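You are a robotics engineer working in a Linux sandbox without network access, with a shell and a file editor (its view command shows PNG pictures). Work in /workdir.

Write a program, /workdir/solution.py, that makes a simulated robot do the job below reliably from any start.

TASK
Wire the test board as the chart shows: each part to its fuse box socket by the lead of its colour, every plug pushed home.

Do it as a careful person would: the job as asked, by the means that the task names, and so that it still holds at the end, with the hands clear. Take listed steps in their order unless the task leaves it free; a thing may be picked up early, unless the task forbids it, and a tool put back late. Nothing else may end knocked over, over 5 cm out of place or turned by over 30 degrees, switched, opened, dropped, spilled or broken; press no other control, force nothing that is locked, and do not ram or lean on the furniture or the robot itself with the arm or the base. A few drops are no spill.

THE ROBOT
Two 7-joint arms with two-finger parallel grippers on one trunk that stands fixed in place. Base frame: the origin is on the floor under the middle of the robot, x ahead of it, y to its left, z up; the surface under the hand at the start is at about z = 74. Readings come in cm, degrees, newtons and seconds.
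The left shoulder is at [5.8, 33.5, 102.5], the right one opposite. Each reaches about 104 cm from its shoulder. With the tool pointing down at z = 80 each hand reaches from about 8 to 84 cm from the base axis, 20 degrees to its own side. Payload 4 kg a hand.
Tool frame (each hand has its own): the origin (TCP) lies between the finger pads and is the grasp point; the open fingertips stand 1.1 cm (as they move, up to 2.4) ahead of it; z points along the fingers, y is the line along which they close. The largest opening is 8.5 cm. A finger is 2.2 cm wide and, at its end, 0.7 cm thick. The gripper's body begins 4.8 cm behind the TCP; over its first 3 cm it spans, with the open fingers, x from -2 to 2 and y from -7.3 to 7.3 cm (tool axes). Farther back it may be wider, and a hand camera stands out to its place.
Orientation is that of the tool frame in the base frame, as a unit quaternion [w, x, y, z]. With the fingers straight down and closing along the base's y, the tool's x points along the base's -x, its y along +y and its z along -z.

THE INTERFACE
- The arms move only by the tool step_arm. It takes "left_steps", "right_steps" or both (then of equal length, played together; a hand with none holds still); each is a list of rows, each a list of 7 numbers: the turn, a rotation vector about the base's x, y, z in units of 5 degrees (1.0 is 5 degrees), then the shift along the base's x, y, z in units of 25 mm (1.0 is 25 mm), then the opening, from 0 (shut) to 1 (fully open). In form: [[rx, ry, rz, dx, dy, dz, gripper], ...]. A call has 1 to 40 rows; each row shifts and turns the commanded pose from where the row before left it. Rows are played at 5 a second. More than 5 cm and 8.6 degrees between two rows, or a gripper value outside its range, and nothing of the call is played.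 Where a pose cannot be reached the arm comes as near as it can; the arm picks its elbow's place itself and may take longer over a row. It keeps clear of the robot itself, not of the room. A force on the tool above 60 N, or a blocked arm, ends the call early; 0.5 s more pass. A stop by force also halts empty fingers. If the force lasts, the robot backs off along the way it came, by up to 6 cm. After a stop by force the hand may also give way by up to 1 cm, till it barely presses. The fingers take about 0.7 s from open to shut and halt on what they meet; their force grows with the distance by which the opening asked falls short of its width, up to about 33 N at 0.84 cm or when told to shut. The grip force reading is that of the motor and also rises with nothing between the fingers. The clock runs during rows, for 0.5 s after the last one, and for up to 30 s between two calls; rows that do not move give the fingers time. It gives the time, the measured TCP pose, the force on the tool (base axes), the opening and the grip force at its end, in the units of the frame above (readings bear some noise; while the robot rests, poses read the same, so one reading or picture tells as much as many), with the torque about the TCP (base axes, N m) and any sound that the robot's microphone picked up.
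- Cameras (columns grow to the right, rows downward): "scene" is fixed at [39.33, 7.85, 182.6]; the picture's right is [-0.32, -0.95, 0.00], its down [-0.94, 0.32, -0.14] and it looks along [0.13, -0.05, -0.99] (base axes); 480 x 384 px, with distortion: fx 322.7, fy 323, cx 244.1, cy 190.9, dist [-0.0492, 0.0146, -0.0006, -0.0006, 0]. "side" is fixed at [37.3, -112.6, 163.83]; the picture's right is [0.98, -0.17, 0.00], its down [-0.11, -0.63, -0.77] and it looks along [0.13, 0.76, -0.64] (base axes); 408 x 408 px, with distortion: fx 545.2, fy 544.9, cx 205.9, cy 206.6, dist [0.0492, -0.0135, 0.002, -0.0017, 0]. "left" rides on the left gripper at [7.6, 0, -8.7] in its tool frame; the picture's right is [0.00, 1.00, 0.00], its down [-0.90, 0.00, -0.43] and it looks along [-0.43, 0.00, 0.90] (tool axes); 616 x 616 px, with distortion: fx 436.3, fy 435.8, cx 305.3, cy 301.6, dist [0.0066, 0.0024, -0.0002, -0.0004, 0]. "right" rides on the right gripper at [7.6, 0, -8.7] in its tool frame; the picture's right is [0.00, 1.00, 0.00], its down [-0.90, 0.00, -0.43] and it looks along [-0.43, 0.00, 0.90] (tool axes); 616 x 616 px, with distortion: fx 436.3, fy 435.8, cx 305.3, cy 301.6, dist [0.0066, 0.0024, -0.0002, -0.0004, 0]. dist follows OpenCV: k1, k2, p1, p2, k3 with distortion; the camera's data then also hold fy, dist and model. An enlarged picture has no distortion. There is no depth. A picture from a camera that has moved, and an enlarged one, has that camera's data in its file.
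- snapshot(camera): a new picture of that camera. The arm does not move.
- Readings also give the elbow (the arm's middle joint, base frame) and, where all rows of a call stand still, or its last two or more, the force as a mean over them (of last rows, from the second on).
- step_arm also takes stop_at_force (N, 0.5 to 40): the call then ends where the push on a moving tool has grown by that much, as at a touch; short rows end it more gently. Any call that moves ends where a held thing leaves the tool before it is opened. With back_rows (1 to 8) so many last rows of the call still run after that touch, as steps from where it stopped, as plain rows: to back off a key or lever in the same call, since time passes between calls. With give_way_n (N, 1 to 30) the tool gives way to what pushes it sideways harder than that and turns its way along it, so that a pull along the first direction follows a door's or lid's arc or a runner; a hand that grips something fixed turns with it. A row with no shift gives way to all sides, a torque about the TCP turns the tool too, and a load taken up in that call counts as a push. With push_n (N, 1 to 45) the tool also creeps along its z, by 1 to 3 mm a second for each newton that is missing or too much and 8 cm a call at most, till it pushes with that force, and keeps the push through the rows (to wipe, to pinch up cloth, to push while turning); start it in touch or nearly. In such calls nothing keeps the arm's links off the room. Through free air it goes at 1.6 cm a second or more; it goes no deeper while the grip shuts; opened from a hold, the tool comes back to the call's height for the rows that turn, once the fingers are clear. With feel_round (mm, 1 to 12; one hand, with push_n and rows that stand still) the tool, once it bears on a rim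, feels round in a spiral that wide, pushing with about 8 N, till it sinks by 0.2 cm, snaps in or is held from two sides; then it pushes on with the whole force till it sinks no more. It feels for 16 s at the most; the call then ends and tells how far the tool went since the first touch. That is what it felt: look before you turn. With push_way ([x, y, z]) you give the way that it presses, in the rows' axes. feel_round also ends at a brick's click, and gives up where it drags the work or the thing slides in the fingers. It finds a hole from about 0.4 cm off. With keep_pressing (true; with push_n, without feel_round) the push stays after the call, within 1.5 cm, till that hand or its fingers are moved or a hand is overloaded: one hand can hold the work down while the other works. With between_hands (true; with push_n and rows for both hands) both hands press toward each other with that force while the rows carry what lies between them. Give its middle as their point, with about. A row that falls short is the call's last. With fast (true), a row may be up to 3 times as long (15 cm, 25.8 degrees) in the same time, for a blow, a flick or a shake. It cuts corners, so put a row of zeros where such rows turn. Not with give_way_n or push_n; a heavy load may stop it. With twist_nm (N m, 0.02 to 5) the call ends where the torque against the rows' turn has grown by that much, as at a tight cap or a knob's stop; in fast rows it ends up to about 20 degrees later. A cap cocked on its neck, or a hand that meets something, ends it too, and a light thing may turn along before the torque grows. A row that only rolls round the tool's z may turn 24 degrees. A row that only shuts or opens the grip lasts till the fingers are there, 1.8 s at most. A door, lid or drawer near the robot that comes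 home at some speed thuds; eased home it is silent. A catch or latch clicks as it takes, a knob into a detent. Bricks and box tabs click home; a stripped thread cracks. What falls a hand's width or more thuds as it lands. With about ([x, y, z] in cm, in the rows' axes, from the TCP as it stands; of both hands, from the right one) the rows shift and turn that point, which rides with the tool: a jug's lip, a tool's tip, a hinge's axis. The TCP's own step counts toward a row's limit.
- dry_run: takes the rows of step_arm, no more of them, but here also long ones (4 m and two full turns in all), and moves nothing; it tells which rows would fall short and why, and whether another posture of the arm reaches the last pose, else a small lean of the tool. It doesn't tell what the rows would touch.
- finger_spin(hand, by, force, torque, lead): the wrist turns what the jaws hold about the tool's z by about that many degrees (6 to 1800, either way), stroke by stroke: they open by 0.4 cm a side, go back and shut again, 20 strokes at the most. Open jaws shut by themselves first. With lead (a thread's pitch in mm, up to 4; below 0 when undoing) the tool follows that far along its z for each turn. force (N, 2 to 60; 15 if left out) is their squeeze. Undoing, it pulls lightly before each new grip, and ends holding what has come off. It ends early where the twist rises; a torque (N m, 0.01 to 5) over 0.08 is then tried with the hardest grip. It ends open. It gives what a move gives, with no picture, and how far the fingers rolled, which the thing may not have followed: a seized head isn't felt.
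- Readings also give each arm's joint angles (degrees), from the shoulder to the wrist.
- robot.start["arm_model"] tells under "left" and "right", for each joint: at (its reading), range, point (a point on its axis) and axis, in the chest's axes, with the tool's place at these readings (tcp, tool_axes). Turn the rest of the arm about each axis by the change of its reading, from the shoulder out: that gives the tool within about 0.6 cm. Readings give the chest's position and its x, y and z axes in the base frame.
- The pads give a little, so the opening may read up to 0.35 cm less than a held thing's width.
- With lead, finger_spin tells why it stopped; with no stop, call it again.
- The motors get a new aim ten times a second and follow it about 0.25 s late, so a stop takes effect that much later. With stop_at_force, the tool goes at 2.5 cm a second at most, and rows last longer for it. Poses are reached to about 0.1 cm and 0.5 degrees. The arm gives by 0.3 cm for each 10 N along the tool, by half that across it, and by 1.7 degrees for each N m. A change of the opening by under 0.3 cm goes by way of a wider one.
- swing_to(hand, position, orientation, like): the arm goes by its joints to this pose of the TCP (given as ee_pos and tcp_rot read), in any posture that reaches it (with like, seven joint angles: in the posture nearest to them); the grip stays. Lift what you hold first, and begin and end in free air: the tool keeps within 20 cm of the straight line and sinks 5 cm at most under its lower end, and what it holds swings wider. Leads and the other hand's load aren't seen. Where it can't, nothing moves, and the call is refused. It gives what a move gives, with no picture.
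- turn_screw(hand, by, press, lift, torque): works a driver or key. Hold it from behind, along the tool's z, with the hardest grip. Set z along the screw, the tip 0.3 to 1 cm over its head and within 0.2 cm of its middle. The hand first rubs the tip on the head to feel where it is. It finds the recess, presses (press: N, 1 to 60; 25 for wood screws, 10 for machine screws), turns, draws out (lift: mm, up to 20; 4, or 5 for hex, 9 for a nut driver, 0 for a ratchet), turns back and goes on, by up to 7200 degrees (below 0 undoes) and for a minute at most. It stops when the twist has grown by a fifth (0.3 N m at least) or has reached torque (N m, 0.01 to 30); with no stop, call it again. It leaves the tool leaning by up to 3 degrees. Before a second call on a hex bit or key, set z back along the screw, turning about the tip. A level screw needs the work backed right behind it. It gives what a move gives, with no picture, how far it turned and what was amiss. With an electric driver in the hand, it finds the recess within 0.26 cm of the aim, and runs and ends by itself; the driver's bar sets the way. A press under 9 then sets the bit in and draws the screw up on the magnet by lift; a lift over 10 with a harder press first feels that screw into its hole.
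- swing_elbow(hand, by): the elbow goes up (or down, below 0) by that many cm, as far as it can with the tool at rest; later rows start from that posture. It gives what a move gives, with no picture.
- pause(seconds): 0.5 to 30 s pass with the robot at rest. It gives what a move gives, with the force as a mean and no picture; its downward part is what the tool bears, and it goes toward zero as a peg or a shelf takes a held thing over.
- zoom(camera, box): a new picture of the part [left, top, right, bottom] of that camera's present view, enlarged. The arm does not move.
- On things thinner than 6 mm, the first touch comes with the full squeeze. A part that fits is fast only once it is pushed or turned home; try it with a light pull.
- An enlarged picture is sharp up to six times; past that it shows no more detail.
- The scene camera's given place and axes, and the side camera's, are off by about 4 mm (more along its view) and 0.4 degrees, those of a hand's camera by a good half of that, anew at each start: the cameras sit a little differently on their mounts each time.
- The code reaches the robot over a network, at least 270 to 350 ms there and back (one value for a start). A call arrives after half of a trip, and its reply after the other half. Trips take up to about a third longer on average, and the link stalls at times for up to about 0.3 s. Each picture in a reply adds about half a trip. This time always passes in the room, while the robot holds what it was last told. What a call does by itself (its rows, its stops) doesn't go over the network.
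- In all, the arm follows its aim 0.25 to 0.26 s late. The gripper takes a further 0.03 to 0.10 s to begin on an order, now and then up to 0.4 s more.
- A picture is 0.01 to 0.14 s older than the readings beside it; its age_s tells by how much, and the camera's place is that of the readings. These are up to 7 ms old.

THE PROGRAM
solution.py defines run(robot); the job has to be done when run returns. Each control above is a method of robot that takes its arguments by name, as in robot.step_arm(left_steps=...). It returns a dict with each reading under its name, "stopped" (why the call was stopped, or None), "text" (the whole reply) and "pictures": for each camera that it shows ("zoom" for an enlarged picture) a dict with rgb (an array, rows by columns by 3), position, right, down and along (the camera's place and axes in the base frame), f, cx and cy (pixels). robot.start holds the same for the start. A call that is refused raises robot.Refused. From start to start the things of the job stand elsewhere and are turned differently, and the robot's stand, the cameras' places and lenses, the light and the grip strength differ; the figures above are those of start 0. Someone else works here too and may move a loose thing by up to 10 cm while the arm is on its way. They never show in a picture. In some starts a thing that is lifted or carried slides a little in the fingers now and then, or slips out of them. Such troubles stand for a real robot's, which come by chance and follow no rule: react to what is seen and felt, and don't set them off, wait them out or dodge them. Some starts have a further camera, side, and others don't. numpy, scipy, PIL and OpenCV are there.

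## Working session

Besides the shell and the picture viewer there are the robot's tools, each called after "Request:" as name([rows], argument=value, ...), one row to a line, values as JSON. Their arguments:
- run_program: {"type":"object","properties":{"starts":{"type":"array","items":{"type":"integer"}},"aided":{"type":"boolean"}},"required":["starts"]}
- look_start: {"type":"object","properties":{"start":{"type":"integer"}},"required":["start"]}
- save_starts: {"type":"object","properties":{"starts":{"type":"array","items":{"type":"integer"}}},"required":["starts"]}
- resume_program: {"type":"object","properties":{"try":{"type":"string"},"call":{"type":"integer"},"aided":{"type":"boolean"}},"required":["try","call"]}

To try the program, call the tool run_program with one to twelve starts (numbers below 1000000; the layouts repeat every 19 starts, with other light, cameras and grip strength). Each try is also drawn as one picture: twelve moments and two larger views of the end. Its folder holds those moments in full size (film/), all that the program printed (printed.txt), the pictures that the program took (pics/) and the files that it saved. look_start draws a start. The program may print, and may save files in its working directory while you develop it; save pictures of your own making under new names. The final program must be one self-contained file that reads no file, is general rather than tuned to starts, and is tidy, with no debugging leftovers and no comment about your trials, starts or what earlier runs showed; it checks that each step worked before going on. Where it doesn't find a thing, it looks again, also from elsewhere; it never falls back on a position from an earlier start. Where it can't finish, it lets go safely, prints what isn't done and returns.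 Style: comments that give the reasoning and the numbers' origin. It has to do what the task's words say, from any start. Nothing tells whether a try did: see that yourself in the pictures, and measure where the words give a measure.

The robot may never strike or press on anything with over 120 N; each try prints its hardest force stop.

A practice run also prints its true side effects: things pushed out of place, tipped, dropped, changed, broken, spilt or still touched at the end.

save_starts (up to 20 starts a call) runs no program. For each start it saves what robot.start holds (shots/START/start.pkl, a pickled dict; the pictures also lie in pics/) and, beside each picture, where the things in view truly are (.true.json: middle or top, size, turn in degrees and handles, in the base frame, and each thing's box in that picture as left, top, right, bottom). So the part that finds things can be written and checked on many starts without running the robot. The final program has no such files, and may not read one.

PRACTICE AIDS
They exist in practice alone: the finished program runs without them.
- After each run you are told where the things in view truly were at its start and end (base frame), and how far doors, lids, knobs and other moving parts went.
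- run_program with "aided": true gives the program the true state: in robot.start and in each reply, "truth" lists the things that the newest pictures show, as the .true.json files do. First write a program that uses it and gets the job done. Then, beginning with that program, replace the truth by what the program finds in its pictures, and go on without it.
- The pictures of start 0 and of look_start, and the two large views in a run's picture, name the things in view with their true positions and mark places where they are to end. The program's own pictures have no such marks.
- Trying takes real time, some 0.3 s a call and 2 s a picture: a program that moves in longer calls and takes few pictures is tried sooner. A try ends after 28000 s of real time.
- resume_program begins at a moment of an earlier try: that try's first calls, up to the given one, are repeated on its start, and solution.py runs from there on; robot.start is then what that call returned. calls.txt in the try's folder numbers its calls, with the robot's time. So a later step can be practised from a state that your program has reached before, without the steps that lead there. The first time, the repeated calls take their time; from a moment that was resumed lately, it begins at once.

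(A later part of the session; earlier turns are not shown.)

```bash
cd /workdir && sed -n 1,290p src/80_job.py
```

```text
# ---------------------------------------------------------------- the job

HIGH_LOOK, LOW_LOOK = 15.0, 8.0     # over a grip
ASIDE = 4.5         # for the two low looks: as far as the plug stays between the open fingers
CARRY = 14.0        # the lift at which the hand clears standing plugs and their cables
CROSS = 2.0
HOVER = 0.35        # the pin's tip over the socket's top before the push
DRAWN_UP = 19.0     # over a lead's standing plug; the rest of the cable goes in bends
STRIPS = (36, 11, -11, -36)     # an overview shows 25 cm to either side of these

# Where a held plug is to go: poses(held) gives the tool poses to choose from,
# reached from height above by way of the points in through.
Errand = collections.namedtuple("Errand", "poses height through")


class Awkward(Failed):
    """A plug cannot be taken in this way where and how it lies."""


class Job:
    """Plugs the leads in one by one, and keeps track of what lies and stands where."""

    def __init__(self, rig, wiring):
        self.rig, self.board, self.wiring = rig, rig.board, wiring
        self.hand = "right"     # the hand that is out; the other is parked
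        self.held = None        # the plug in that hand, in the tool frame
        self.taken = None       # that plug as it lay
        self.strips = {}        # the newest overview of each strip
        self.loose = {}         # for each lead, the plugs seen since it was last touched
        self.proud = set()      # sockets with a plug that stands in them but is not home
        self.side = {colour: 0.0 for colour in wiring}      # where along the board each lead lay

    def use(self, hand):
        self.rig.park(OTHER[hand])
        self.hand = hand

    def empty(self, colour):
        return [socket for socket in self.wiring[colour] if socket not in self.board.filled]

    def anchor(self, colour, but=None):
        """Where the cable leaves the lead's standing plug, or None."""
        return next((self.board.seated(socket).tail for socket in self.wiring[colour]
                     if socket in self.board.filled and socket != but), None)

    # -- finding

    def overview(self, y):
        """A new picture from above of a strip of the table in front of the parts."""
        target = self.board.to_base([-12, y, 0.0])
        if target[1] * SIDE[self.hand] < -14:
            self.use(OTHER[self.hand])
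        outward = 30 * np.sign(target[1] - 33 * SIDE[self.hand])
        self.strips[y] = self.rig.look_from(self.hand, target, [(38, 0, 5), (36, 0, -5), (34, 0, 20),
                                                                (34, outward, 10), (34, 2 * outward, 25)])
        return self.strips[y]

    def add_plugs(self, view, colour):
        known = self.loose.setdefault(colour, [])
        known += [plug for plug in spot_plugs(view, colour, self.board)
                  if all(np.linalg.norm(plug.place - other.place) > 1.5 for other in known)]
        if known:
            self.side[colour] = np.mean([self.board.to_board(plug.place)[1] for plug in known])

    def scan(self):
        """Look over the whole table, from the side of the hand that is out."""
        self.loose = {}
        for y in np.multiply(STRIPS, SIDE[self.hand]):
            view = self.overview(y)
            for colour in self.wiring:
                self.add_plugs(view, colour)

    def find(self, colour):
        """A lead's loose plugs; unless they are known, looks for them, first where the lead was.

        The one nearer to the fuse box comes first: carrying it there only draws
        the rest of the lead along itself, and leaves the other plug out in the open.
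        """
        if not self.loose.get(colour):
            for y in sorted(STRIPS, key=lambda y: abs(y - self.side[colour])):
                if len(self.loose.get(colour, [])) < len(self.empty(colour)):
                    self.add_plugs(self.overview(y), colour)
        fuse = self.board.sockets[self.wiring[colour][0]]
        return sorted(self.loose.pop(colour), key=lambda plug: np.linalg.norm(plug.place - fuse))

    def order(self):
        """Leads on top go first, or they would be carried along. Otherwise a lead waits
        for those whose sockets its cable is to cross, and for those nearer to the board."""
        def crossed(colour):
            line = np.linspace(*self.board.sockets[list(self.wiring[colour])], 30)
            return {other for other, pair in self.wiring.items() if other != colour
                    and min(np.linalg.norm(line - self.board.sockets[k], axis=1).min() for k in pair) < CROSS}

        leads = LeadMap(self.strips.values(), self.board)
        above = {colour: leads.lying_on(colour) for colour in self.wiring}
        depth = {colour: leads.XS @ mask.sum(1) / max(mask.sum(), 1) for colour, mask in leads.masks.items()}
        left = set(self.wiring)
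        while left:
            colour = min(left, key=lambda c: (len(above[c] & left), len(crossed(c) & left), -depth[c]))
            left.remove(colour)
            yield colour

    # -- where a plug can go

    def floor_at(self, plug):
        """The highest of what lies under a plug and under the fingertips beside it."""
        across = unit(np.cross(UP, plug.axis))
        return self.board.floor(plug.place + np.outer([-2.1, -1, 0, 1, 2.1], across)).max()

    def to_socket(self, colour, socket):
        """With one end plugged in, the other is drawn up over it, so that the
        slack hangs clear of the other plugs on the way across."""
        def poses(held):
            return entries(self.board, held, socket)

        anchor = self.anchor(colour)
        if anchor is None:
            return Errand(poses, 9.0, [])
        span = np.linalg.norm((anchor - self.board.sockets[socket])[:2])
        return Errand(poses, np.clip(np.sqrt(max(TETHER ** 2 - span ** 2, 0)) - 2, 7, DRAWN_UP), [anchor + UP * DRAWN_UP])

    def to_table(self, colour, pivot, through, away_from):
        """To a free place on the table where an arm can take the plug slantwise.

        The stiff cable would turn the plug unless it runs straight back to the pivot.
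        """
        board = self.board
        angles, radii = (v.reshape(-1, 1) for v in np.meshgrid(np.radians(np.arange(0, 360, 6)), [22, 24.5, 27]))
        axes = np.c_[np.cos(angles), np.sin(angles), 0 * angles]
        places = board.to_board(pivot) * [1, 1, 0] + radii * axes + UP * BODY_RADIUS
        lying = [other for other in self.wiring if other != colour and self.empty(other)]
        room = LeadMap(self.strips.values(), board).room(
            lying, places[:, None] + np.array([-2, 0, 2])[:, None] * axes[:, None]).min(1)
        spots = []
        for place, axis, free in zip(places, axes, room):
            if TABLE_AREA[0] + 4 < place[0] < PLATE[0] - 3 and abs(place[1]) < 48:
                plug = Plug(board.to_base(place), board.frame @ axis)
                grip = slant_grip(plug, 0.0)
                strain = min(postures_over(arm, [(*grip, 0.0)], CARRY)[:, 1].min(initial=np.inf)
                             for arm in self.rig.arms.values())
                # A plug that is let go may roll or turn, so more room than the fingers need counts.
                cost = (strain + 2 * max(0.0, 4 - free) + max(0.0, 4 - hand_room(board, *grip, floor=False))
                        + max(0.0, 5 - np.linalg.norm(plug.place - away_from)))
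                spots += [(cost, plug)] if np.isfinite(cost) else []
        spots = sorted(spots, key=lambda spot: spot[0])[:10]
        note('spots', [(round(c, 1), board.to_board(p.place)[:2]) for c, p in spots[:3]])
        return Errand(lambda held: [(*pose_to_lay(held, plug), cost) for cost, plug in spots], CARRY - 3, through)

    def aside(self, colour, plug, place):
        """To the table, for a plug that lay like this and is now at that place."""
        anchor = self.anchor(colour)
        if anchor is None:
            return self.to_table(colour, plug.place - 24 * plug.axis, [], place)
        over_board = self.board.to_board(place)[0] > FUSE_BOX[0]
        return self.to_table(colour, anchor, [anchor + UP * DRAWN_UP] if over_board else [], place)

    def plan(self, hand, start, errand, poses, goals):
        """The way from a posture to over one of the poses, and that pose."""
        for row in goals[np.argsort(goals[:, 1] + travel(start, goals[:, 2:]))[:15]]:
            way = self.rig.route(hand, row[2:], errand.through, start)
            if way is not None:
                return way, poses[int(row[0])][:2]
        raise Failed("there is no clear way for the plug")

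    def carry(self, errand):
        """Bring the held plug high over its goal; returns the tool's pose at the goal."""
        rig, hand, poses = self.rig, self.hand, errand.poses(self.held)
        way, (place, frame) = self.plan(hand, rig.joints(hand), errand, poses,
                                        postures_over(rig.arms[hand], poses, errand.height))
        rig.follow(hand, way, (place + UP * errand.height, frame))
        return place, frame

    # -- taking a plug

    def reach_for(self, plug, grips, errand):
        """Bring a hand high over one of a plug's grips, in a posture from which it
        can go on with the errand; returns which grip that is."""
        rig, choices = self.rig, []
        for which, (place, frame, extra) in enumerate(grips):
            poses = errand.poses(plug.held(place, frame))
            for hand, arm in rig.arms.items():
                starts = postures_over(arm, [(place, frame, extra)], CARRY)
                goals = postures_over(arm, poses, errand.height) if len(starts) else []
                if len(goals):
                    cost = (starts[:, 1] + 0.3 * (hand != self.hand)
                            + (goals[:, 1] + travel(starts[:, None, 2:], goals[:, 2:])).min(1))
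                    choices += [(cost[i], hand, which, starts[i, 2:], poses, goals) for i in np.argsort(cost)[:5]]
        for cost, hand, which, q, poses, goals in sorted(choices, key=lambda choice: choice[0])[:16]:
            place, frame, _ = grips[which]
            self.use(hand)
            try:
                links = arm_spheres(rig.arms[hand], rig.arms[hand].settle(q[None], place, frame))
                if self.board.clearance(links).min() > 6:
                    self.plan(hand, q, errand, poses, goals)
                    note('reach', hand, round(cost, 2), np.degrees(q).round())
                    rig.go(hand, place + UP * HIGH_LOOK, frame, like=q)
                    return which
            except Failed as trouble:
                note('reach:', trouble)
                continue
        raise Awkward("no arm has room to take the plug")

    def look_again(self, plug, colour):
        """A new picture, and the plug as it shows there; fails if it has gone or been turned."""
        view = self.rig.look(self.hand)
        for now in spot_plugs(view, colour, self.board):
            if np.linalg.norm(now.place - plug.place) < 4 and now.axis @ plug.axis > 0.9:
                return view, now
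        raise Failed("the plug is no longer where it was seen")

    def close_in(self, plug, colour, grip):
        """Measure a plug on the way down to grip(plug); returns it and the leads round it.

        Looks from both sides tell how high it lies and how far its cable lifts its tail.
        """
        high, plug = self.look_again(plug, colour)
        place, frame = grip(plug)
        views = []
        for side in (ASIDE, -ASIDE):
            stand = place + UP * LOW_LOOK + side * frame[:, 1]
            if hand_room(self.board, stand, frame) < 3:
                stand += UP * (HIGH_LOOK - LOW_LOOK)
            self.rig.step(self.hand, stand, frame)
            views.append(self.rig.look(self.hand))
        floor = self.board.floor(plug.place)
        plug, agreement = fit_plug(views + [high], colour, plug, floor)
        note('plug', plug.place, plug.axis, 'over floor %.2f agreement %.2f' % (plug.place[2] - floor, agreement), truth_of(self, colour, plug))
        if agreement < 0.6:
            raise Failed("the plug moved between two looks")
        return plug, LeadMap([high], self.board)

    def holding(self):
        return abs(self.rig.opening(self.hand) - 2 * BODY_RADIUS) < 0.15

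    def shut_on(self, plug, colour, place, frame, way=-UP):
        """Bring the fingers round a plug along this way, and shut them on it."""
        rig, hand = self.rig, self.hand
        rig.glide(hand, place - 5 * way, frame, opening=AJAR)
        rig.glide(hand, place - 1.8 * way)
        if rig.step(hand, place, pace=0.45, stop_at_force=5) and (place - rig.pose(hand)[0]) @ way > 0.2:
            raise Awkward("the fingers met something beside the plug")
        rig.step(hand, opening=0, rest=1)
        if not self.holding():
            raise Failed(f"the fingers shut to {rig.opening(hand):.2f} cm, not on a plug alone")
        # Shutting centres the plug between the pads and leaves the rest of its pose alone.
        held = plug.held(*rig.pose(hand))
        self.held, self.taken = Plug(held.place * [1, 0, 1], held.axis * [1, 0, 1]), plug

    def take(self, plug, colour, errand):
        """Lift a lying plug in the slantwise grip, which can stand it in a socket."""
        def grip(plug):
            place, frame = slant_grip(plug, self.floor_at(plug))
            if hand_room(self.board, place, frame) < ROOM or place[2] > slant_grip(plug, 0.0)[0][2] + 0.15:
                raise Awkward("the hand has no room at the plug")
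            return place, frame

        self.reach_for(plug, [(*grip(plug), 0.0)], errand)
        plug, leads = self.close_in(plug, colour, grip)
        place, frame = grip(plug)
        if not -0.55 < plug.axis[2] < 0.12:
            raise Awkward("the plug lies too steeply")
        if leads.in_the_way(place, frame, AJAR, colour, BODY_RADIUS + 0.35) > 0.05:
            raise Awkward("a cable lies too close to the plug")
        self.shut_on(plug, colour, place, frame)
        self.rig.glide(self.hand, place + UP * CARRY, pace=2.0)

    def shift(self, plug, colour):
        """Pinch a plug from above, which needs less room, and lay it in a free place."""
        def grip(plug, sense):
            # The tips stay over any cable beside the plug, yet under the plug's widest part.
            tips = max(self.floor_at(plug) + 0.1, plug.place[2] - 0.25)
            place, frame = upright_grip(plug, tips, sense)
            if tips > plug.place[2] or hand_room(self.board, place, frame) < ROOM:
                raise Awkward("the fingers have no room at the plug")
            return place, frame

        errand, senses = self.aside(colour, plug, plug.place), []
        for sense in (1, -1):
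            with contextlib.suppress(Awkward):
                senses.append((sense, (*grip(plug, sense), 0.0)))
        sense = senses[self.reach_for(plug, [pose for _, pose in senses], errand)][0]
        plug, _ = self.close_in(plug, colour, lambda plug: grip(plug, sense))
        place, frame = grip(plug, sense)
        self.shut_on(plug, colour, place, frame)
        self.rig.glide(self.hand, place + UP * CARRY, pace=2.0)
        self.lay_down(errand)

    def unplug(self, colour, socket):
        """Pull a standing plug and lay it on the table; a loose other end is lifted out after it."""
        rig, board = self.rig, self.board
        plug, grips = board.seated(socket), entries(board, IN_SLANT_GRIP, socket)
```

```bash
cd /workdir && sed -n 290,550p src/80_job.py; cat dev/trace.py dev/load.py dev/show.py dev/e6.py dev/e7.py dev/build.sh
```

```text
        plug, grips = board.seated(socket), entries(board, IN_SLANT_GRIP, socket)
        anchor = self.anchor(colour, but=socket)
        if anchor is None:
            front = board.to_base([-15, 0, 0])
            errand = self.to_table(colour, front, [plug.tail + UP * 28, front + UP * LEAD_LENGTH], plug.place)
        else:
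            errand = self.to_table(colour, anchor, [anchor + UP * DRAWN_UP], plug.place)
        place, frame, _ = grips[self.reach_for(plug, grips, errand)]
        self.shut_on(plug, colour, place, frame, way=frame[:, 2])
        self.taken = Plug(board.to_base([-15, 22, 0]), board.frame[:, 1])
        del board.filled[socket]
        self.proud.discard(socket)
        rig.glide(self.hand, place + UP * 2, pace=0.5)
        rig.glide(self.hand, place + UP * 7, pace=2.0)
        self.lay_down(errand)

    # -- putting a plug down

    def let_go(self, way):
        """Open just enough to free the plug, and draw the fingers back this way."""
        rig, hand = self.rig, self.hand
        rig.step(hand, opening=AJAR, rest=1)
        self.held = None
        rig.step(hand, rig.aim[hand][0] + way, pace=1.5)
        self.rise()

    def rise(self):
        rig, hand = self.rig, self.hand
        place = rig.aim[hand][0]
        rig.step(hand, place + UP * max(0.0, self.board.origin[2] + 20 - place[2]))
        rig.step(hand, opening=FULL_OPEN)

    def lay_down(self, errand):
        place, frame = self.carry(errand)
        self.rig.glide(self.hand, place + UP * 1.5, frame, pace=2.0)
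        self.rig.step(self.hand, place + UP * 0.05, pace=0.45, stop_at_force=4)
        self.let_go(UP * 3)

    # -- pushing a plug home

    def close_up(self):
        """An enlarged picture of the held plug and of what lies just ahead of its pin."""
        if not self.holding():
            raise Failed("the plug has left the fingers")
        picture = self.rig.robot.start["pictures"][self.hand]
        x, y, z = CAMERA_AXES @ (self.held.place + self.held.axis * 0.5 - CAMERA_AT)
        return self.rig.enlarge(self.hand, np.array([x, y]) / z * picture["f"] + [picture["cx"], picture["cy"]], 240)

    def check_hold(self, colour):
        """See that the plug is still between the pads, and near enough to where it was gripped."""
        slide, agreement = slide_in_hand(self.close_up(), colour, self.held)
        note('in hand %.2f %.2f' % (slide, agreement), truth_of(self, colour))
        if agreement > 0.6 and abs(slide) > FACE_GAP - 0.1:
            self.held = Plug(self.held.place + slide * self.held.axis, self.held.axis)
            raise Failed("the plug has slid in the fingers")

    def clear_socket(self, socket, home, frame):
        """Get cables out from under the hovering plug; returns whether none shows there any more.

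        Coming down anew beside the socket sheds a cable that the plug has pressed
        down, and a low round of the pin rakes away one that lies there.
        """
        def clear():
            view = self.close_up()
            area = cable_over(view, self.board.sockets[socket], self.held.carried(*view.tool))
            note('cable %.2f' % area, 'SHOW %d' % rig.ncall if area > 0.03 else '')
            return area < 0.1

        def beside(angle, most):
            """A place of the tool off to one side, as far out as the hand has room."""
            places = home + UP * (PIN_LENGTH + 0.12) + np.arange(0, most, 0.2)[:, None] * heading(angle)
            return [places[0], *itertools.takewhile(
                lambda place: hand_room(self.board, place, frame, socket) > ROOM, places)][-1]

        rig, hand = self.rig, self.hand
        for angle in np.arctan2(frame[1, 2], frame[0, 2]) + np.radians([180, 90, 270, 0]):
            if clear():
                return True
            stand = beside(angle, 3.1)
            for place in (home + UP * 9, stand + UP * 8, stand + UP * 0.6):
                rig.glide(hand, place)
            for around in angle + np.radians(np.arange(0, 361, 60)):
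                rig.glide(hand, beside(around, 1.7), pace=0.45, stop_at_force=8)
            rig.glide(hand, home + UP * (PIN_LENGTH + HOVER))
        return clear()

    def press(self, force, rows=8, **options):
        """Press the held plug straight down with this force, in newtons."""
        self.rig.call("step_arm", **{self.hand + "_steps": [[0.0] * 7] * rows},
                      push_n=force, push_way=[0, 0, -1], **options)
        self.rig.aim[self.hand] = self.rig.pose(self.hand)

    def push_home(self, colour, socket, home, frame):
        """Push the held plug, which is high over its socket, home to the tool pose given."""
        rig, hand = self.rig, self.hand
        rig.glide(hand, home + UP * (PIN_LENGTH + 1.5), frame, pace=2.0)
        self.check_hold(colour)
        rig.glide(hand, home + UP * (PIN_LENGTH + HOVER))
        clear = self.clear_socket(socket, home, frame)
        # The socket's catch takes about 11 N to pass, and more under a side load.
        snaps = rig.heard.count("snap")
        self.press(14, rows=3, feel_round=4)
        note('tip', rig.pose(hand)[0] - home)
        if rig.heard.count("snap") == snaps and clear and rig.pose(hand)[0][2] < home[2] + 0.65:
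            self.press(20)
        if rig.heard.count("snap") == snaps:
            rig.step(hand, home + UP * 7, pace=1.5)
            raise Failed("the plug did not snap home")
        self.board.filled[socket] = colour
        # A plug that went in askew rights itself when let go; a second press then seats it fully.
        self.held = None
        rig.glide(hand, opening=AJAR, rest=1)
        rig.glide(hand, tool_pose(IN_SLANT_GRIP, self.board.seated(socket), frame[:, 1])[0] + UP * 0.1)
        rig.glide(hand, opening=0, rest=1)
        if self.holding():
            self.press(15)
        self.let_go(-7 * frame[:, 2])

    def plug_in(self, plug, colour):
        socket = self.empty(colour)[0]
        errand = self.to_socket(colour, socket)
        self.take(plug, colour, errand)
        self.check_hold(colour)
        self.push_home(colour, socket, *self.carry(errand))

    # -- one lead, and all of them

    def advance(self, colour, tried):
        """Plug in one end of a lead or, if it lies badly for that, lay it better.

        tried holds the ways and places that have had their turn; each gets two.
        Returns False if nothing is left to try.
        """
        def fresh(way, place):
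            return sum(w == way and np.linalg.norm(p - place) < 1 for w, p in tried) < 2

        for socket in self.proud & set(self.wiring[colour]):
            self.unplug(colour, socket)
            return True
        for plug, way in itertools.product(self.find(colour), (self.plug_in, self.shift)):
            if fresh(way, plug.place):
                tried.append((way, plug.place))
                try:
                    way(plug, colour)
                    return True
                except Awkward as trouble:
                    print(f"{colour} lead: {trouble}")
                    tried.append((way, plug.place))
                    self.rise()
        # A loose end that cannot be seen or taken comes out with the end that is plugged in.
        for socket in set(self.wiring[colour]) & set(self.board.filled):
            if not any(way == self.unplug for way, _ in tried):
                tried.append((self.unplug, self.board.sockets[socket]))
                self.unplug(colour, socket)
                return True
        return False

    def recover(self, colour):
        """After a failed step: lay down what is still held, and get the hand clear."""
        rig, hand = self.rig, self.hand
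        if self.held is not None and self.holding():
            place = rig.pose(hand)[0]
            rig.step(hand, place + UP * max(0.0, self.board.origin[2] + 13 - place[2]))
            try:
                return self.lay_down(self.aside(colour, self.taken, place))
            except Failed as trouble:
                print(f"{colour} lead: {trouble}")
        self.let_go(UP * 3)

    def done(self, colour):
        return all(socket in self.board.filled and socket not in self.proud for socket in self.wiring[colour])

    def wire(self, colour):
        """Work on a lead till both its plugs are home, or till it had better wait for the others."""
        tried = []
        for _ in range(10):
            if self.done(colour):
                return
            checkpoint(self, colour)
            pops = self.rig.heard.count("pop")
            try:
                if not self.advance(colour, tried):
                    return
            except Failed as trouble:
                print(f"{colour} lead: {trouble}")
                self.recover(colour)
            if self.rig.heard.count("pop") > pops:    # some plug has come out
                self.review()

    def review(self):
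        """Look closely at all sockets and correct what is thought to stand in them.

        Returns the sockets that no look showed clearly.
        """
        rig, board = self.rig, self.board
        unsure = {socket: colour for colour, pair in self.wiring.items() for socket in pair}
        for y, azimuth in ((0, 0), (19, 0), (-19, 0), (-8, 35), (8, -35), (22, -30), (-22, 30)):
            if not any(abs(SOCKETS[socket, 1] - y) < 14 for socket in unsure):
                continue
            target = board.to_base([5, y, 4])
            try:
                if target[1] * SIDE[self.hand] < -10 or azimuth * SIDE[self.hand] > 0:
                    self.use(OTHER[self.hand])
                view = rig.look_from(self.hand, target, [(32, azimuth, 48), (34, azimuth - 15 * SIDE[self.hand], 40)])
            except Failed:
                continue
            note('SHOW', rig.ncall) if (y, azimuth) == (0, 0) else 0
            for socket, colour in list(unsure.items()):
                plug = board.seated(socket, PIN_LENGTH / 2)
                if abs(SOCKETS[socket, 1] - y) < 14 and view.sees(np.vstack(plug.solids())).all():
                    rise, agreement = rise_in_socket(rig.enlarge(self.hand, view.project(plug.place), 120),
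                                                     colour, board, socket)
                    note('socket', socket, 'rise %.2f agreement %.2f' % (rise, agreement))
                    if agreement > 0.6:
                        # A plug that has not passed the catch stands 0.45 cm high.
                        if rise > 0.3 or socket not in board.filled:
                            self.proud.add(socket)
                        board.filled[socket] = unsure.pop(socket)
                    elif agreement < 0.25:
                        board.filled.pop(socket, None)
                        self.proud.discard(socket)
                        del unsure[socket]
        return set(unsure)

    def work(self):
        """Wire all leads; those that had to wait or have come loose get further rounds."""
        self.scan()
        order = list(self.order())
        print("wiring in the order", ", ".join(order))
        for _ in range(4):
            for colour in order:
                self.wire(colour)
            checkpoint(self, 'end')
            unseen = self.review()
            if all(self.done(colour) for colour in order):
                break
            self.scan()
        for socket in unseen & set(self.board.filled):
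            print(f"a {self.board.filled[socket]} plug snapped home, but no picture confirms it")


def run(robot):
    rig, job = Rig(robot), None
    for _ in range(3):      # a failure outside one lead's work starts the looking anew
        try:
            job = job or Job(rig, survey(rig))
            job.work()
            break
        except Failed as trouble:
            print(trouble)
    for hand in HANDS:
        try:
            rig.step(hand, opening=FULL_OPEN)
            rig.park(hand)
        except Failed as trouble:
            print(trouble)
    missing = [colour for colour in HUES if job is None or not job.done(colour)]
    print(f"not wired: {', '.join(missing)}" if missing else "all five leads are wired")


# dev only: log of calls
import pickle as _pickle, time as _time, builtins as _b
_call=Rig.call
_log=open('trace.txt','a',buffering=1)
def print(*a,**k):
    _b.print(*a,**k); _b.print(*a,file=_log)
def note(*a):
    _b.print('   ',*a,file=_log)
np.set_printoptions(precision=2, suppress=True, linewidth=200)
def _logged(self,name,**kw):
    try: r=_call(self,name,**kw)
    except Exception as e:
        note('   REFUSED',name,e); raise
    self.ncall=getattr(self,'ncall',0)+1
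    h=kw.get('hand') or next((k[:-6] for k in kw if k.endswith('_steps')),None)
    s=''
    if name=='pause': s=f"L {r.get('left_mean force')} R {r.get('right_mean force')}"
    if h: s=f"{h[0].upper()} {r[h+'_ee_pos']} J {np.round(r[h+'_joint angles']).astype(int).tolist()} w {r[h+'_grip_width']} F {r.get(h+'_mean force',r[h+'_ft_force'])}"
    if name=='swing_to': s+=' dJ %.0f'%np.abs(np.array(kw['like'])-r[h+'_joint angles']).max()
    if name in('snapshot','zoom'):
        self.npic=getattr(self,'npic',0)+1
        if r.get('truth'): self.truth=r['truth']
        _pickle.dump(dict(cam=kw['camera'],state={k:v for k,v in self.state.items() if k not in('pictures','text','arm_model')},pic=list(r['pictures'].values())[0],truth=r.get('truth')),open(f'p{self.ncall:03d}.pkl','wb'))
    note(f"   #{self.ncall} t={self.state['t']} {name[:5]} {kw.get('camera','')} {s} {(r.get('stopped') or '')[:70]} {r.get('heard','')} {' '.join(k for k in r if 'reach' in k)}")
    return r
Rig.call=_logged
def checkpoint(job,*what):
    rig=job.rig; robot=rig.robot; rig.robot=None
    def plain(o):
        if isinstance(o,View): return ('@View',{**o.__dict__,'_colours':None})
        if isinstance(o,(Plug,Board,Arm,Rig,Job)): return ('@'+type(o).__name__,plain(o.__dict__))
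        if isinstance(o,dict): return {k:plain(v) for k,v in o.items()}
        if isinstance(o,list): return [plain(v) for v in o]
        return o
    st=rig.state; rig.state={k:v for k,v in st.items() if k not in('pictures',)}
    _pickle.dump((plain(job),dict(robot.start),what),open(f'ck{rig.ncall:03d}.pkl','wb')); rig.robot=robot; rig.state=st
    note('== checkpoint',rig.ncall,*what)
def restore(robot,path):
    def build(o):
        if isinstance(o,tuple) and len(o)==2 and isinstance(o[0],str) and o[0][:1]=='@':
            c=globals()[o[0][1:]]; x=c.__new__(c); x.__dict__=build(o[1]); return x
        if isinstance(o,dict): return {k:build(v) for k,v in o.items()}
        if isinstance(o,list): return [build(v) for v in o]
        return o
    j,start,what=_pickle.load(open(path,'rb')); job=build(j); job.board=job.rig.board
    job.rig.state={**job.rig.state,**robot.start}; robot.start=start; job.rig.robot=robot
    return job,what
def truth_of(job,colour,plug=None):
    rig=job.rig; tr=rig.state.get('truth')
    if not tr: return ''
    tr=tr['things'] if isinstance(tr,dict) else tr
    ts=[t for t in tr if t['name']==colour+' bullet plug']
    if not ts: return 'no truth'
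    pose=rig.pose(job.hand); mine=plug or job.held.carried(*pose)
    t=min(ts,key=lambda t:np.linalg.norm(t['centre']-mine.place)); d=t['centre']-mine.place-0.07*mine.axis
    if plug is None:
        y=pose[1][:,1]; d=np.array([d@mine.axis,d@y,d@np.cross(mine.axis,y)])
    return f"TRUE-mine {d} tilt {t.get('tilt')} mine {np.degrees(np.arccos(abs(mine.axis[2]))):.0f}"
import glob,pickle,json,time
for _f in sorted(glob.glob('/workdir/src/*.py')): exec(compile(open(_f).read(),_f,'exec'))
np.set_printoptions(precision=2, suppress=True, linewidth=160)
def shot(i): return pickle.load(open(f'/workdir/shots/{i}/start.pkl','rb'))
def pic(path):
    d=json.load(open(path[:-4]+'.json')); d['rgb']=cv2.imread(path)[...,::-1].copy(); return d
class Fake:
    class Refused(Exception): pass
    def __init__(s,start): s.start=start; s.st=dict(start); s.arms={h:Arm(start,h) for h in HANDS}; s.n=0
    def swing_to(s,hand,position,orientation,like):
        s.n+=1; s.st.update({hand+'_ee_pos':position,hand+'_tcp_rot':orientation,hand+'_joint angles':like,'stopped':None}); print('   swing',hand,np.array(position),np.round(like)); return dict(s.st)
def loadp(path,fix=None,gains=None,hide=True):
    d=pickle.load(open(path,'rb')); cam=d['cam']
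    v=View(d['pic'],(fix or {}).get(cam,np.zeros(9)),(gains or {}).get(cam,np.ones(3))); v.cam=cam; v.truth=d.get('truth'); v.state=st=d['state']
    if cam in HANDS:
        w,x,y,z=st[cam+'_tcp_rot']; v.read=np.array(st[cam+'_ee_pos']),Rotation.from_quat([x,y,z,w]).as_matrix(); place,frame=v.tool
        if hide:
            f,r=gripper_solids(min(st[cam+'_grip_width'],FULL_OPEN)); v.hide([s@frame.T+place for s in f+r[:5]])
    return v
def note(*a): print('   ',*a)

def calib(run,b):
    fs=sorted(glob.glob(f'/workdir/runs/{run}/p*.pkl')); vs=[loadp(f) for f in fs[1:9]]; b=Board(*b); fix={}
    shifts={h:np.mean([v.tool[0]-v.read[0] for v in vs if v.cam==h],0) for h in HANDS}
    for reach in (1.5,.4):
        vs=[loadp(f,fix) for f in fs[1:9]]
        b,fix,miss=adjust(b,[(v.cam,v.picture,find_sockets(v,b,reach)) for v in vs],shifts)
    gains={h:grey_gains([v for v in vs if v.cam==h],b) for h in HANDS}
    print(run,b.origin,'yaw %.2f miss %.2f'%(np.degrees(b.yaw),miss))
    return b,fix,gains,fs
COL={'red':(255,0,0),'orange':(255,140,0),'yellow':(255,255,0),'green':(0,200,0),'blue':(40,90,255)}
def show_map(m):
    img=np.zeros(m.points.shape[:2]+(3,),np.uint8)
    for c,k in m.masks.items(): img[k]=COL[c]
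    return img[::-1,::-1]

def loadck(path):
    def build(o):
        if isinstance(o,tuple) and len(o)==2 and isinstance(o[0],str) and o[0][:1]=='@':
            c=globals()[o[0][1:]]; x=c.__new__(c); x.__dict__=build(o[1]); return x
        if isinstance(o,dict): return {k:build(v) for k,v in o.items()}
        if isinstance(o,list): return [build(v) for v in o]
        return o
    j,start,what=pickle.load(open(path,'rb')); job=build(j); job.board=job.rig.board; job.rig.robot=Fake(start); job.rig.robot.st.update(job.rig.state)
    return job,what
def checkpoint(*a): pass
import sys,re,pickle,cv2,numpy as np
# usage: show.py out size ncol run[:n,n..] ...   (no numbers: the SHOW pictures)
out,size,ncol=sys.argv[1],int(sys.argv[2]),int(sys.argv[3]); ims=[]
for a in sys.argv[4:]:
    run,_,ns=a.partition(':')
    tr=open(f'/workdir/runs/{run}/trace.txt').read()
    ns=[int(n) for n in ns.split(',')] if ns and ns!='last' else [int(n) for n in re.findall(r'SHOW (\d+)',tr)][-1 if ns else 0:]
    for n in ns:
        im=pickle.load(open(f'/workdir/runs/{run}/p{n:03d}.pkl','rb'))['pic']['rgb'][...,::-1]
        if ':' not in a or a.endswith('last'): im=im[60:480]
        im=cv2.resize(im,(size,size*im.shape[0]//im.shape[1]),interpolation=cv2.INTER_AREA).copy(); cv2.putText(im,f'{run[4:]} {n}',(3,14),0,.5,(0,255,255)); ims.append(im)
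h=max(i.shape[0] for i in ims); ims=[np.pad(i,((0,h-i.shape[0]),(0,0),(0,0))) for i in ims]
ims+=[ims[0]*0]*(-len(ims)%ncol)
cv2.imwrite(out,np.vstack([np.hstack(ims[i:i+ncol]) for i in range(0,len(ims),ncol)]))
import traceback
_run=run
def run(robot):
    try: _run(robot)
    except Exception as e:
        note(traceback.format_exc()); print('CRASH',repr(e)[:200])
def run(robot):
    job,what=restore(robot,'/workdir/runs/013_start7/ck114.pkl')
    rig=job.rig; hand=job.hand='right'; rig.ncall=141; rig.aim={h:rig.pose(h) for h in HANDS}; rig.grip['right']=0; rig.heard=[]
    def tr(s):
        r=rig.state; f=r.get('right_mean force')
        rig.enlarge(hand,(308,330),240); t=rig.truth; t=t['things'] if isinstance(t,dict) else t
        print(s,[(x['centre'],x.get('tilt'),x.get('foot_top_z')) for x in t if x['name']=='red bullet plug'][-1:],rig.pose(hand)[0],f,rig.heard)
    tr('start')
    p,f=rig.pose(hand)
    rig.step(hand,opening=AJAR,rest=1); tr('open')
    level=Plug(UP*BODY_RADIUS,heading(0)); held=level.held(*slant_grip(level,0.0))
    place,frame=tool_pose(held,job.board.seated(9),unit(f[:,1]*[1,1,0]))
    rig.step(hand,place+UP*.7,frame); rig.step(hand,opening=0,rest=1); tr('shut')
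    for n in (10,14,18,22,28):
        r=rig.call('step_arm',right_steps=[[0.0]*7]*8,push_n=n,push_way=[0,0,-1]); rig.aim[hand]=rig.pose(hand); tr(n)
    rig.step(hand,opening=AJAR,rest=1); tr('open')
#!/bin/bash
# usage: build.sh [extra dev files...]
cd /workdir; cat src/*.py "$@" > solution.py; python3 -m py_compile solution.py
```

```bash
cd /workdir && cat src/50_survey.py | head -80; ls runs | tail -15; for s in 3 5; do echo "=== $s"; grep -v "^ *#" runs/016_start$s/trace.txt | cut -c1-200 | head -90; done
```

```text
# ---------------------------------------------------------------- the board and the chart

def find_board(views):
    """The board's rough place: five pale blocks and a dark bar, each unlike all around it."""
    cell = 0.4
    xs, ys = np.arange(15, 105, cell), np.arange(-75, 75, cell)

    def contrast(image, seen, box, sign):
        depth, width = int((box[1] - box[0]) / cell), int((box[3] - box[2]) / cell)
        inside = cv2.blur(image, (width - 1, depth - 1))
        ends, sides = cv2.blur(image, (width, 2)), cv2.blur(image, (2, depth))
        around = [np.roll(ends, s * (depth // 2 + 3), 0) for s in (1, -1)]
        around += [np.roll(sides, s * (width // 2 + 3), 1) for s in (1, -1)]
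        weakest = np.sort([sign * (inside - a) for a in around], axis=0)[:2].mean(0)
        return np.clip(weakest, 0, 0.25) * 4 * seen

    def at(score, box):
        return np.roll(score, [-round((box[0] + box[1]) / 2 / cell),
                               -round((box[2] + box[3]) / 2 / cell)], (0, 1))

    best = (0.0, None)
    for yaw in np.radians([0, 3, -3, 6, -6, 9, -9, 12, -12, 15, -15]):
        points = grid(xs, ys, TABLE_Z + TERMINAL_TOP) @ turn(UP, yaw).T
        maps = [(np.log(v.sample(v.grey(), points) + 10), v.sees(points)) for v in views]
        block = np.max([contrast(*m, BLOCKS[0], 1) for m in maps], axis=0)
        bar = np.max([contrast(*m, FUSE_BOX, -1) for m in maps], axis=0)
        score = cv2.GaussianBlur(sum(at(block, b) for b in BLOCKS) + 2 * at(bar, FUSE_BOX), (0, 0), 1.5) / 7
        if score.max() > best[0]:
            x, y, _ = points[np.unravel_index(score.argmax(), score.shape)]
            best = (score.max(), Board(x, y, TABLE_Z, yaw))
    if best[0] < 0.35:
        raise Failed("the board is not in view")
    return best[1]


def find_sockets(view, board, reach):
    """Pixels of the sockets that a view shows, each within reach of where it is expected."""
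    cell = 0.03
    span = np.arange(-18, 19) * cell
    radius = np.hypot(*np.meshgrid(span, span))
    ring = np.exp(-((radius - RING_RADIUS) / 0.07) ** 2).astype(np.float32)   # bright, on black
    dot = np.clip((radius - HOLE_RADIUS) / 0.1, -0.5, 0.5).astype(np.float32)  # dark, on cream
    steps = int(reach / cell)
    patch = grid(*[np.arange(-steps - 18, steps + 19) * cell] * 2, 0.0)
    grey, scores = view.grey(), {}
    for k, socket in enumerate(board.sockets):
        if view.sees(socket + patch[::10, ::10]).all():
            scores[k] = cv2.matchTemplate(view.sample(grey, socket + patch),
                                          ring if k in FUSES else dot, cv2.TM_CCOEFF_NORMED)
    if not scores:
        return {}
    # All sockets of a view are off by about the same, which tells them from letters and glints.
    near = np.ones((21, 21), np.uint8)
    together = cv2.GaussianBlur(sum(cv2.dilate(s, near) for s in scores.values()), (0, 0), 5)
    common = np.zeros(together.shape, np.uint8)
    common[np.unravel_index(together.argmax(), together.shape)] = 1
    found = {}
    for k, score in scores.items():
        score = score * cv2.dilate(common, near, iterations=2)
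        if score.max() > 0.55:
            weights = np.clip(score - 0.9 * score.max(), 0, None)
            offset = (patch[18:-18, 18:-18] * weights[..., None]).sum((0, 1)) / weights.sum()
            found[k] = view.project(board.sockets[k] + offset)
    return found


def adjust(board, sightings, shifts):
    """Fit the board's place and both hand cameras' mounting errors to sightings of sockets.

    sightings are (hand, picture, {socket: pixel}), and shifts tell how far each
    camera's given place is off in the base frame. Returns the board, the
    cameras' corrections and the typical miss in pixels.
    """
    spread = np.tile([0.004] * 3 + [0.25] * 3, 2)   # the task's figures for a hand camera

    def fixes(v):
        return {hand: np.r_[mount, shifts[hand]] for hand, mount in zip(HANDS, v[4:].reshape(2, 6))}

    def misses(v):
        sockets = Board(*v[:4]).sockets
013_start7
014_start7
015_start7
016_start1
016_start10
016_start11
016_start12
016_start13
016_start14
016_start15
016_start2
016_start3
016_start5
016_start8
016_start9
=== 3
board at [56.89  4.98 74.05], turned 0.0 degrees; sockets fit to 0.11 px
wiring in the order red, yellow, green, blue, orange
    == checkpoint 36 red
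red lead: the hand has no room at the plug
    spots [(np.float64(0.0), array([-11.9 , -10.08])), (np.float64(0.0), array([-12.16,  -7.6 ])), (np.float64(1.0), array([-14.17, -10.44]))]
    reach left 0.32 [ 10.  62. -76.  69.  59.  88.  21.]
    plug [50.12 -3.15 74.71] [0.1  0.99 0.01] over floor 0.66 agreement 0.99 TRUE-mine [-0.03 -0.02 -0.11] tilt 90 mine 90
    == checkpoint 56 red
    reach right 1.07 [-31.  63. -68. 102.   5.  40.  85.]
    plug [44.69 -2.43 74.7 ] [-0.27  0.96  0.  ] over floor 0.65 agreement 1.06 TRUE-mine [0.03 0.06 0.  ] tilt 90 mine 90
    in hand 0.05 0.82 TRUE-mine [-0.02  0.01  0.02] tilt 90 mine 90
    in hand 0.05 0.82 TRUE-mine [-0.04 -0.01  0.13] tilt 0 mine 0
    cable 0.00 
    tip [-0.12 -0.05 -0.05]
    == checkpoint 88 red
red lead: the hand has no room at the plug
    spots [(np.float64(0.6), array([-12.25, -29.22])), (np.float64(0.6), array([-14.4 , -27.82])), (np.float64(0.7), array([-13.5 , -31.38]))]
    reach right 0.6 [-32.  58. -84.  95.  58.  82. -20.]
    plug [ 50.92 -25.34  74.86] [-0.77 -0.62 -0.13] over floor 0.81 agreement 0.90 TRUE-mine [ 0.04 -0.02 -0.05] tilt 81 mine 82
    == checkpoint 110 red
red lead: no arm has room to take the plug
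    spots [(np.float64(0.7), array([ -8.34, -33.68])), (np.float64(2.2), array([-10.98, -32.67])), (np.float64(2.5), array([-14.72, -24.35]))]
    reach right 0.92 [-13.  26. -36. 107.  19.  53.   5.]
    plug [ 44.74 -24.3   74.7 ] [-0.81 -0.59  0.  ] over floor 0.65 agreement 0.91 TRUE-mine [ 0.12  0.05 -0.1 ] tilt 90 mine 90
    == checkpoint 132 red
    reach right 3.14 [  23.   57.  -10.   67. -145. -105.   26.]
    plug [ 48.62 -28.58  74.7 ] [-0.43 -0.91  0.  ] over floor 0.65 agreement 1.00 TRUE-mine [-0.09  0.04  0.  ] tilt 90 mine 90
    in hand 0.00 0.69 TRUE-mine [0.01 0.01 0.15] tilt 90 mine 90
    in hand 0.00 0.81 TRUE-mine [-0.02  0.04  0.05] tilt 1 mine 0
    cable 0.00 
    tip [-0.08 -0.08 -0.11]
    == checkpoint 168 yellow
    reach left 2.0 [-16.  35. -28. 122. 105. -34. -39.]
    plug [46.49  5.16 74.7 ] [ 0.18 -0.98  0.  ] over floor 0.65 agreement 1.02 TRUE-mine [-0.    0.01 -0.1 ] tilt 90 mine 90
    in hand -0.20 0.68 TRUE-mine [-0.   -0.05  0.04] tilt 90 mine 90
    in hand -0.05 0.82 TRUE-mine [ 0.01 -0.03  0.05] tilt 1 mine 0
    cable 0.00 
    tip [ 0.05  0.06 -0.06]
    == checkpoint 197 yellow
yellow lead: the hand has no room at the plug
    spots [(np.float64(2.0), array([-10.98, -24.67])), (np.float64(2.0), array([-13.5 , -23.38])), (np.float64(2.1), array([ -8.34, -25.68]))]
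    reach left 3.22 [-24.  36. -57. 102.  34.  61. -10.]
    plug [47.09 23.42 74.7 ] [-0.81  0.59  0.  ] over floor 0.65 agreement 0.99 TRUE-mine [0.07 0.04 0.  ] tilt 90 mine 90
    == checkpoint 220 yellow
    reach right 3.74 [ 20.  76. -59.  44.   1.  60.  82.]
    plug [48.59 30.45 74.7 ] [-0.46  0.89  0.  ] over floor 0.65 agreement 1.08 TRUE-mine [ 0.04  0.09 -0.1 ] tilt 90 mine 90
    in hand 0.15 0.79 TRUE-mine [ 0.22 -0.01  0.02] tilt 90 mine 90
    in hand 0.20 0.83 TRUE-mine [0.14 0.01 0.02] tilt 1 mine 0
    cable 0.22 SHOW 243
    cable 0.00 
    tip [-0.03  0.03  0.08]
    == checkpoint 264 green
    reach right 3.71 [-36.  64. -80. 127.  68.  15.   7.]
    plug [38.67 -0.66 74.7 ] [0.04 1.   0.  ] over floor 0.65 agreement 1.02 TRUE-mine [ 0.03 -0.01 -0.1 ] tilt 90 mine 90
    in hand 0.10 0.82 TRUE-mine [ 0.06 -0.05  0.03] tilt 90 mine 90
    in hand 0.05 0.78 TRUE-mine [-0.08 -0.   -0.03] tilt 0 mine 0
    cable 0.00 
    tip [-0.13  0.01 -0.05]
    == checkpoint 294 green
green lead: the hand has no room at the plug
    spots [(np.float64(0.4), array([-20.06, -10.07])), (np.float64(0.4), array([-8.34, 33.68])), (np.float64(1.0), array([-18.07, -12.06]))]
    reach right 0.54 [ -8.  59. -81.  88.  58.  84. -30.]
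    plug [48.53 -8.71 75.15] [-0.58 -0.71 -0.41] over floor 1.10 agreement 0.80 TRUE-mine [ 0.11 -0.04 -0.02] tilt 66 mine 66
    == checkpoint 320 green
    reach left 1.86 [ -1.  64. -55.  75.  -0.  75. 107.]
    plug [36.88 -5.02 74.7 ] [-0.84 -0.55 -0.  ] over floor 0.65 agreement 0.99 TRUE-mine [ 0.07  0.06 -0.1 ] tilt 90 mine 90
    in hand -0.05 0.75 TRUE-mine [-0.1  -0.01  0.04] tilt 89 mine 90
    in hand -0.10 0.74 TRUE-mine [-0.06 -0.    0.06] tilt 0 mine 0
    cable 0.00 
    tip [-0.03 -0.02 -0.12]
    == checkpoint 351 blue
    reach left 3.67 [-12.  35.   0. 122. 114. -62. -26.]
    plug [42.33 13.09 74.7 ] [ 0.03 -1.    0.  ] over floor 0.65 agreement 1.08 TRUE-mine [-0.03  0.08  0.  ] tilt 90 mine 90
    in hand -0.05 0.80 TRUE-mine [-0.12 -0.04  0.03] tilt 90 mine 90
    in hand -0.05 0.67 TRUE-mine [-0.13  0.03  0.06] tilt 1 mine 0
    cable 1.46 SHOW 372
blue lead: a move was stopped: stopped in row 4 (left hand): the force on the tool changed by as much as was asked; the commanded pose now lies on the row's line, as far along as the tool got
    spots [(np.float64(0.2), array([-15.26,  10.1 ])), (np.float64(0.2), array([-12.96,  10.23])), (np.float64(0.3), array([-12.7 ,   7.74]))]
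blue lead: there is no clear way for the plug
    == checkpoint 381 blue
blue lead: the hand has no room at the plug
    spots []
blue lead: no arm has room to take the plug
blue lead: no arm has room to take the plug
    spots [(np.float64(5.8), array([-8.29, -4.64])), (np.float64(6.0), array([-9.83, -2.27])), (np.float64(6.7), array([-11.11,   0.25]))]
    reach left 6.52 [-37.  57. -85.  97.  58.  82. -24.]
    plug [50.1  28.94 74.7 ] [-0.85  0.53 -0.  ] over floor 0.65 agreement 1.01 TRUE-mine [0.06 0.02 0.  ] tilt 89 mine 90
    == checkpoint 415 blue
blue lead: the hand has no room at the plug
    spots [(np.float64(0.1), array([-14.93,  42.85])), (np.float64(0.1), array([-17.49,  45.22])), (np.float64(0.1), array([-12.63,  42.73]))]
=== 5
board at [51.92 -0.01 73.98], turned 0.0 degrees; sockets fit to 0.09 px
wiring in the order green, yellow, blue, red, orange
    == checkpoint 37 green
    reach right 1.87 [ -2.  32.   0. 118. 115. -56. -37.]
    plug [44.42 -9.66 74.63] [-0.01  1.   -0.  ] over floor 0.65 agreement 1.00 TRUE-mine [-0.02 -0.11 -0.03] tilt 90 mine 90
    in hand 0.05 0.79 TRUE-mine [-0.07 -0.03 -0.02] tilt 90 mine 90
    in hand 0.05 0.77 TRUE-mine [-0.12  0.02  0.  ] tilt 1 mine 0
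    cable 0.00 
    tip [ 0.03 -0.07 -0.07]
    == checkpoint 70 green
green lead: the hand has no room at the plug
    spots [(np.float64(0.4), array([-20.06, -10.07])), (np.float64(1.0), array([-18.07, -12.06])), (np.float64(1.2), array([-19.82,  -6.4 ]))]
    reach right 0.55 [-16.  47. -71.  96.  47.  72.  -9.]
    plug [ 46.85 -14.65  75.13] [-0.51 -0.73 -0.45] over floor 1.15 agreement 0.74 TRUE-mine [-0.02 -0.    0.1 ] tilt 62 mine 63
    == checkpoint 96 green
    reach left 1.88 [  5.  63. -56.  77.  -0.  70. 103.]
    plug [33.03 -9.6  74.64] [-0.85 -0.53 -0.01] over floor 0.66 agreement 0.96 TRUE-mine [0.03 0.04 0.06] tilt 90 mine 90
    in hand 0.05 0.77 TRUE-mine [-0.08 -0.04 -0.01] tilt 90 mine 90
    in hand 0.05 0.71 TRUE-mine [-0.08  0.01  0.03] tilt 1 mine 0
    cable 0.00 
    tip [ 0.01 -0.08 -0.07]
    == checkpoint 127 yellow
    reach left 2.18 [-44.  58. -61. 117. -19.  31. 109.]
    plug [42.05  8.66 74.63] [-0.08 -1.    0.  ] over floor 0.65 agreement 1.07 TRUE-mine [-0.05  0.11 -0.03] tilt 90 mine 90
    in hand 0.05 0.80 TRUE-mine [-0.11  0.06 -0.02] tilt 90 mine 90
    in hand 0.05 0.82 TRUE-mine [-0.1   0.04 -0.06] tilt 1 mine 0
    cable 0.00 
    tip [-0.09 -0.03 -0.08]
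    == checkpoint 158 yellow
yellow lead: the hand has no room at the plug
    spots [(np.float64(1.4), array([-19.82, -14.4 ])), (np.float64(1.5), array([-20.06, -18.07])), (np.float64(1.8), array([-20.92,  -6.8 ]))]
    reach left 3.34 [ -33.   61.  -93.  103. -119.  -86.  -25.]
    plug [46.37 24.08 74.88] [-0.7   0.68 -0.21] over floor 0.90 agreement 1.00 TRUE-mine [-0.03 -0.03  0.04] tilt 79 mine 78
    == checkpoint 188 yellow
    reach left 1.32 [ -4.  63. -56.  90.  -8.  61. 109.]
    plug [30.94 -6.8  74.63] [-0.78 -0.63  0.  ] over floor 0.65 agreement 1.07 TRUE-mine [0.11 0.05 0.07] tilt 90 mine 90
    in hand 0.00 0.81 TRUE-mine [-0.13  0.01  0.04] tilt 90 mine 90
    in hand 0.00 0.81 TRUE-mine [-0.1   0.07  0.04] tilt 1 mine 0
    cable 0.49 SHOW 212
    cable 0.50 SHOW 224
    cable 0.31 SHOW 236
    cable 0.46 SHOW 248
    cable 0.30 SHOW 260
    tip [-0.12  0.04 -0.09]
    == checkpoint 269 blue
    reach left 4.46 [-24.  36. -28. 128. 115. -43. -30.]
    plug [38.27  8.03 74.63] [-0.01 -1.    0.  ] over floor 0.65 agreement 1.06 TRUE-mine [ 0.03  0.14 -0.03] tilt 90 mine 90
    in hand 0.00 0.82 TRUE-mine [-0.13 -0.05 -0.04] tilt 91 mine 90
    in hand 0.00 0.61 TRUE-mine [-0.19 -0.03  0.  ] tilt 1 mine 0
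    cable 1.49 SHOW 288
    cable 1.37 SHOW 300
    cable 1.26 SHOW 312
    cable 1.31 SHOW 324
    cable 1.36 SHOW 336
    tip [ 0.46  0.13 -0.24]
blue lead: the plug did not snap home
    spots [(np.float64(0.8), array([-15.62,  10.17])), (np.float64(1.0), array([-15.88,   7.68])), (np.float64(1.0), array([-13.32,  10.05]))]
blue lead: there is no clear way for the plug
    == checkpoint 343 blue
blue lead: the hand has no room at the plug
    spots []
blue lead: no arm has room to take the plug
blue lead: no arm has room to take the plug
    spots [(np.float64(7.0), array([-8.2 ,  6.97])), (np.float64(7.4), array([-8.93,  9.7 ]))]
    reach left 7.28 [-30.  56. -87. 102.  57.  81. 128.]
    plug [46.37 22.14 74.87] [-0.95  0.24 -0.2 ] over floor 0.89 agreement 1.00 TRUE-mine [-0.    0.04  0.05] tilt 77 mine 78
    == checkpoint 375 blue
blue lead: the hand has no room at the plug
    spots [(np.float64(0.5), array([-8.54, 42.7 ])), (np.float64(0.8), array([-10.54,  40.7 ])), (np.float64(1.2), array([-14.84,  20.07]))]
    reach left 1.91 [   2.   39.  -53.   96.   34.   63. -106.]
    plug [43.27  6.98 74.63] [-0.75 -0.66  0.  ] over floor 0.65 agreement 0.98 TRUE-mine [-0.02  0.07  0.07] tilt 90 mine 90
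    == checkpoint 400 blue
blue lead: the hand has no room at the plug
    spots []
blue lead: no arm has room to take the plug
    reach left 3.36 [   5.   52.  -10.   79. -146. -100.   22.]
    reach: no clear way for the left hand
    reach left 3.44 [  11.   52.    0.   79. -150.  -97.   27.]
    reach: no clear way for the left hand
    reach left 3.64 [  16.   52.   10.   79.   25.   95. -148.]
    plug [43.16 42.5  74.67] [-0.69  0.72  0.03] over floor 0.69 agreement 1.08 TRUE-mine [ 0.09 -0.05  0.03] tilt 92 mine 88
    in hand 0.05 0.81 TRUE-mine [-0.13  0.05 -0.05] tilt 92 mine 88
    in hand 0.00 0.64 TRUE-mine [-0.14  0.02 -0.07] tilt 1 mine 0
    cable 1.20 SHOW 429
    cable 1.35 SHOW 441
    cable 1.26 SHOW 453
    cable 1.23 SHOW 465
    cable 1.26 SHOW 477
    tip [ 0.23 -0.34 -0.23]
blue lead: the plug did not snap home
```

```bash
cd /workdir && python3 dev/show.py v/a.png 380 4 016_start3:243,372 016_start5:212,260,288,336 016_start10 016_start13 && grep -c SHOW runs/016_start1[03]/trace.txt
```

```text
runs/016_start10/trace.txt:17
runs/016_start13/trace.txt:12
```

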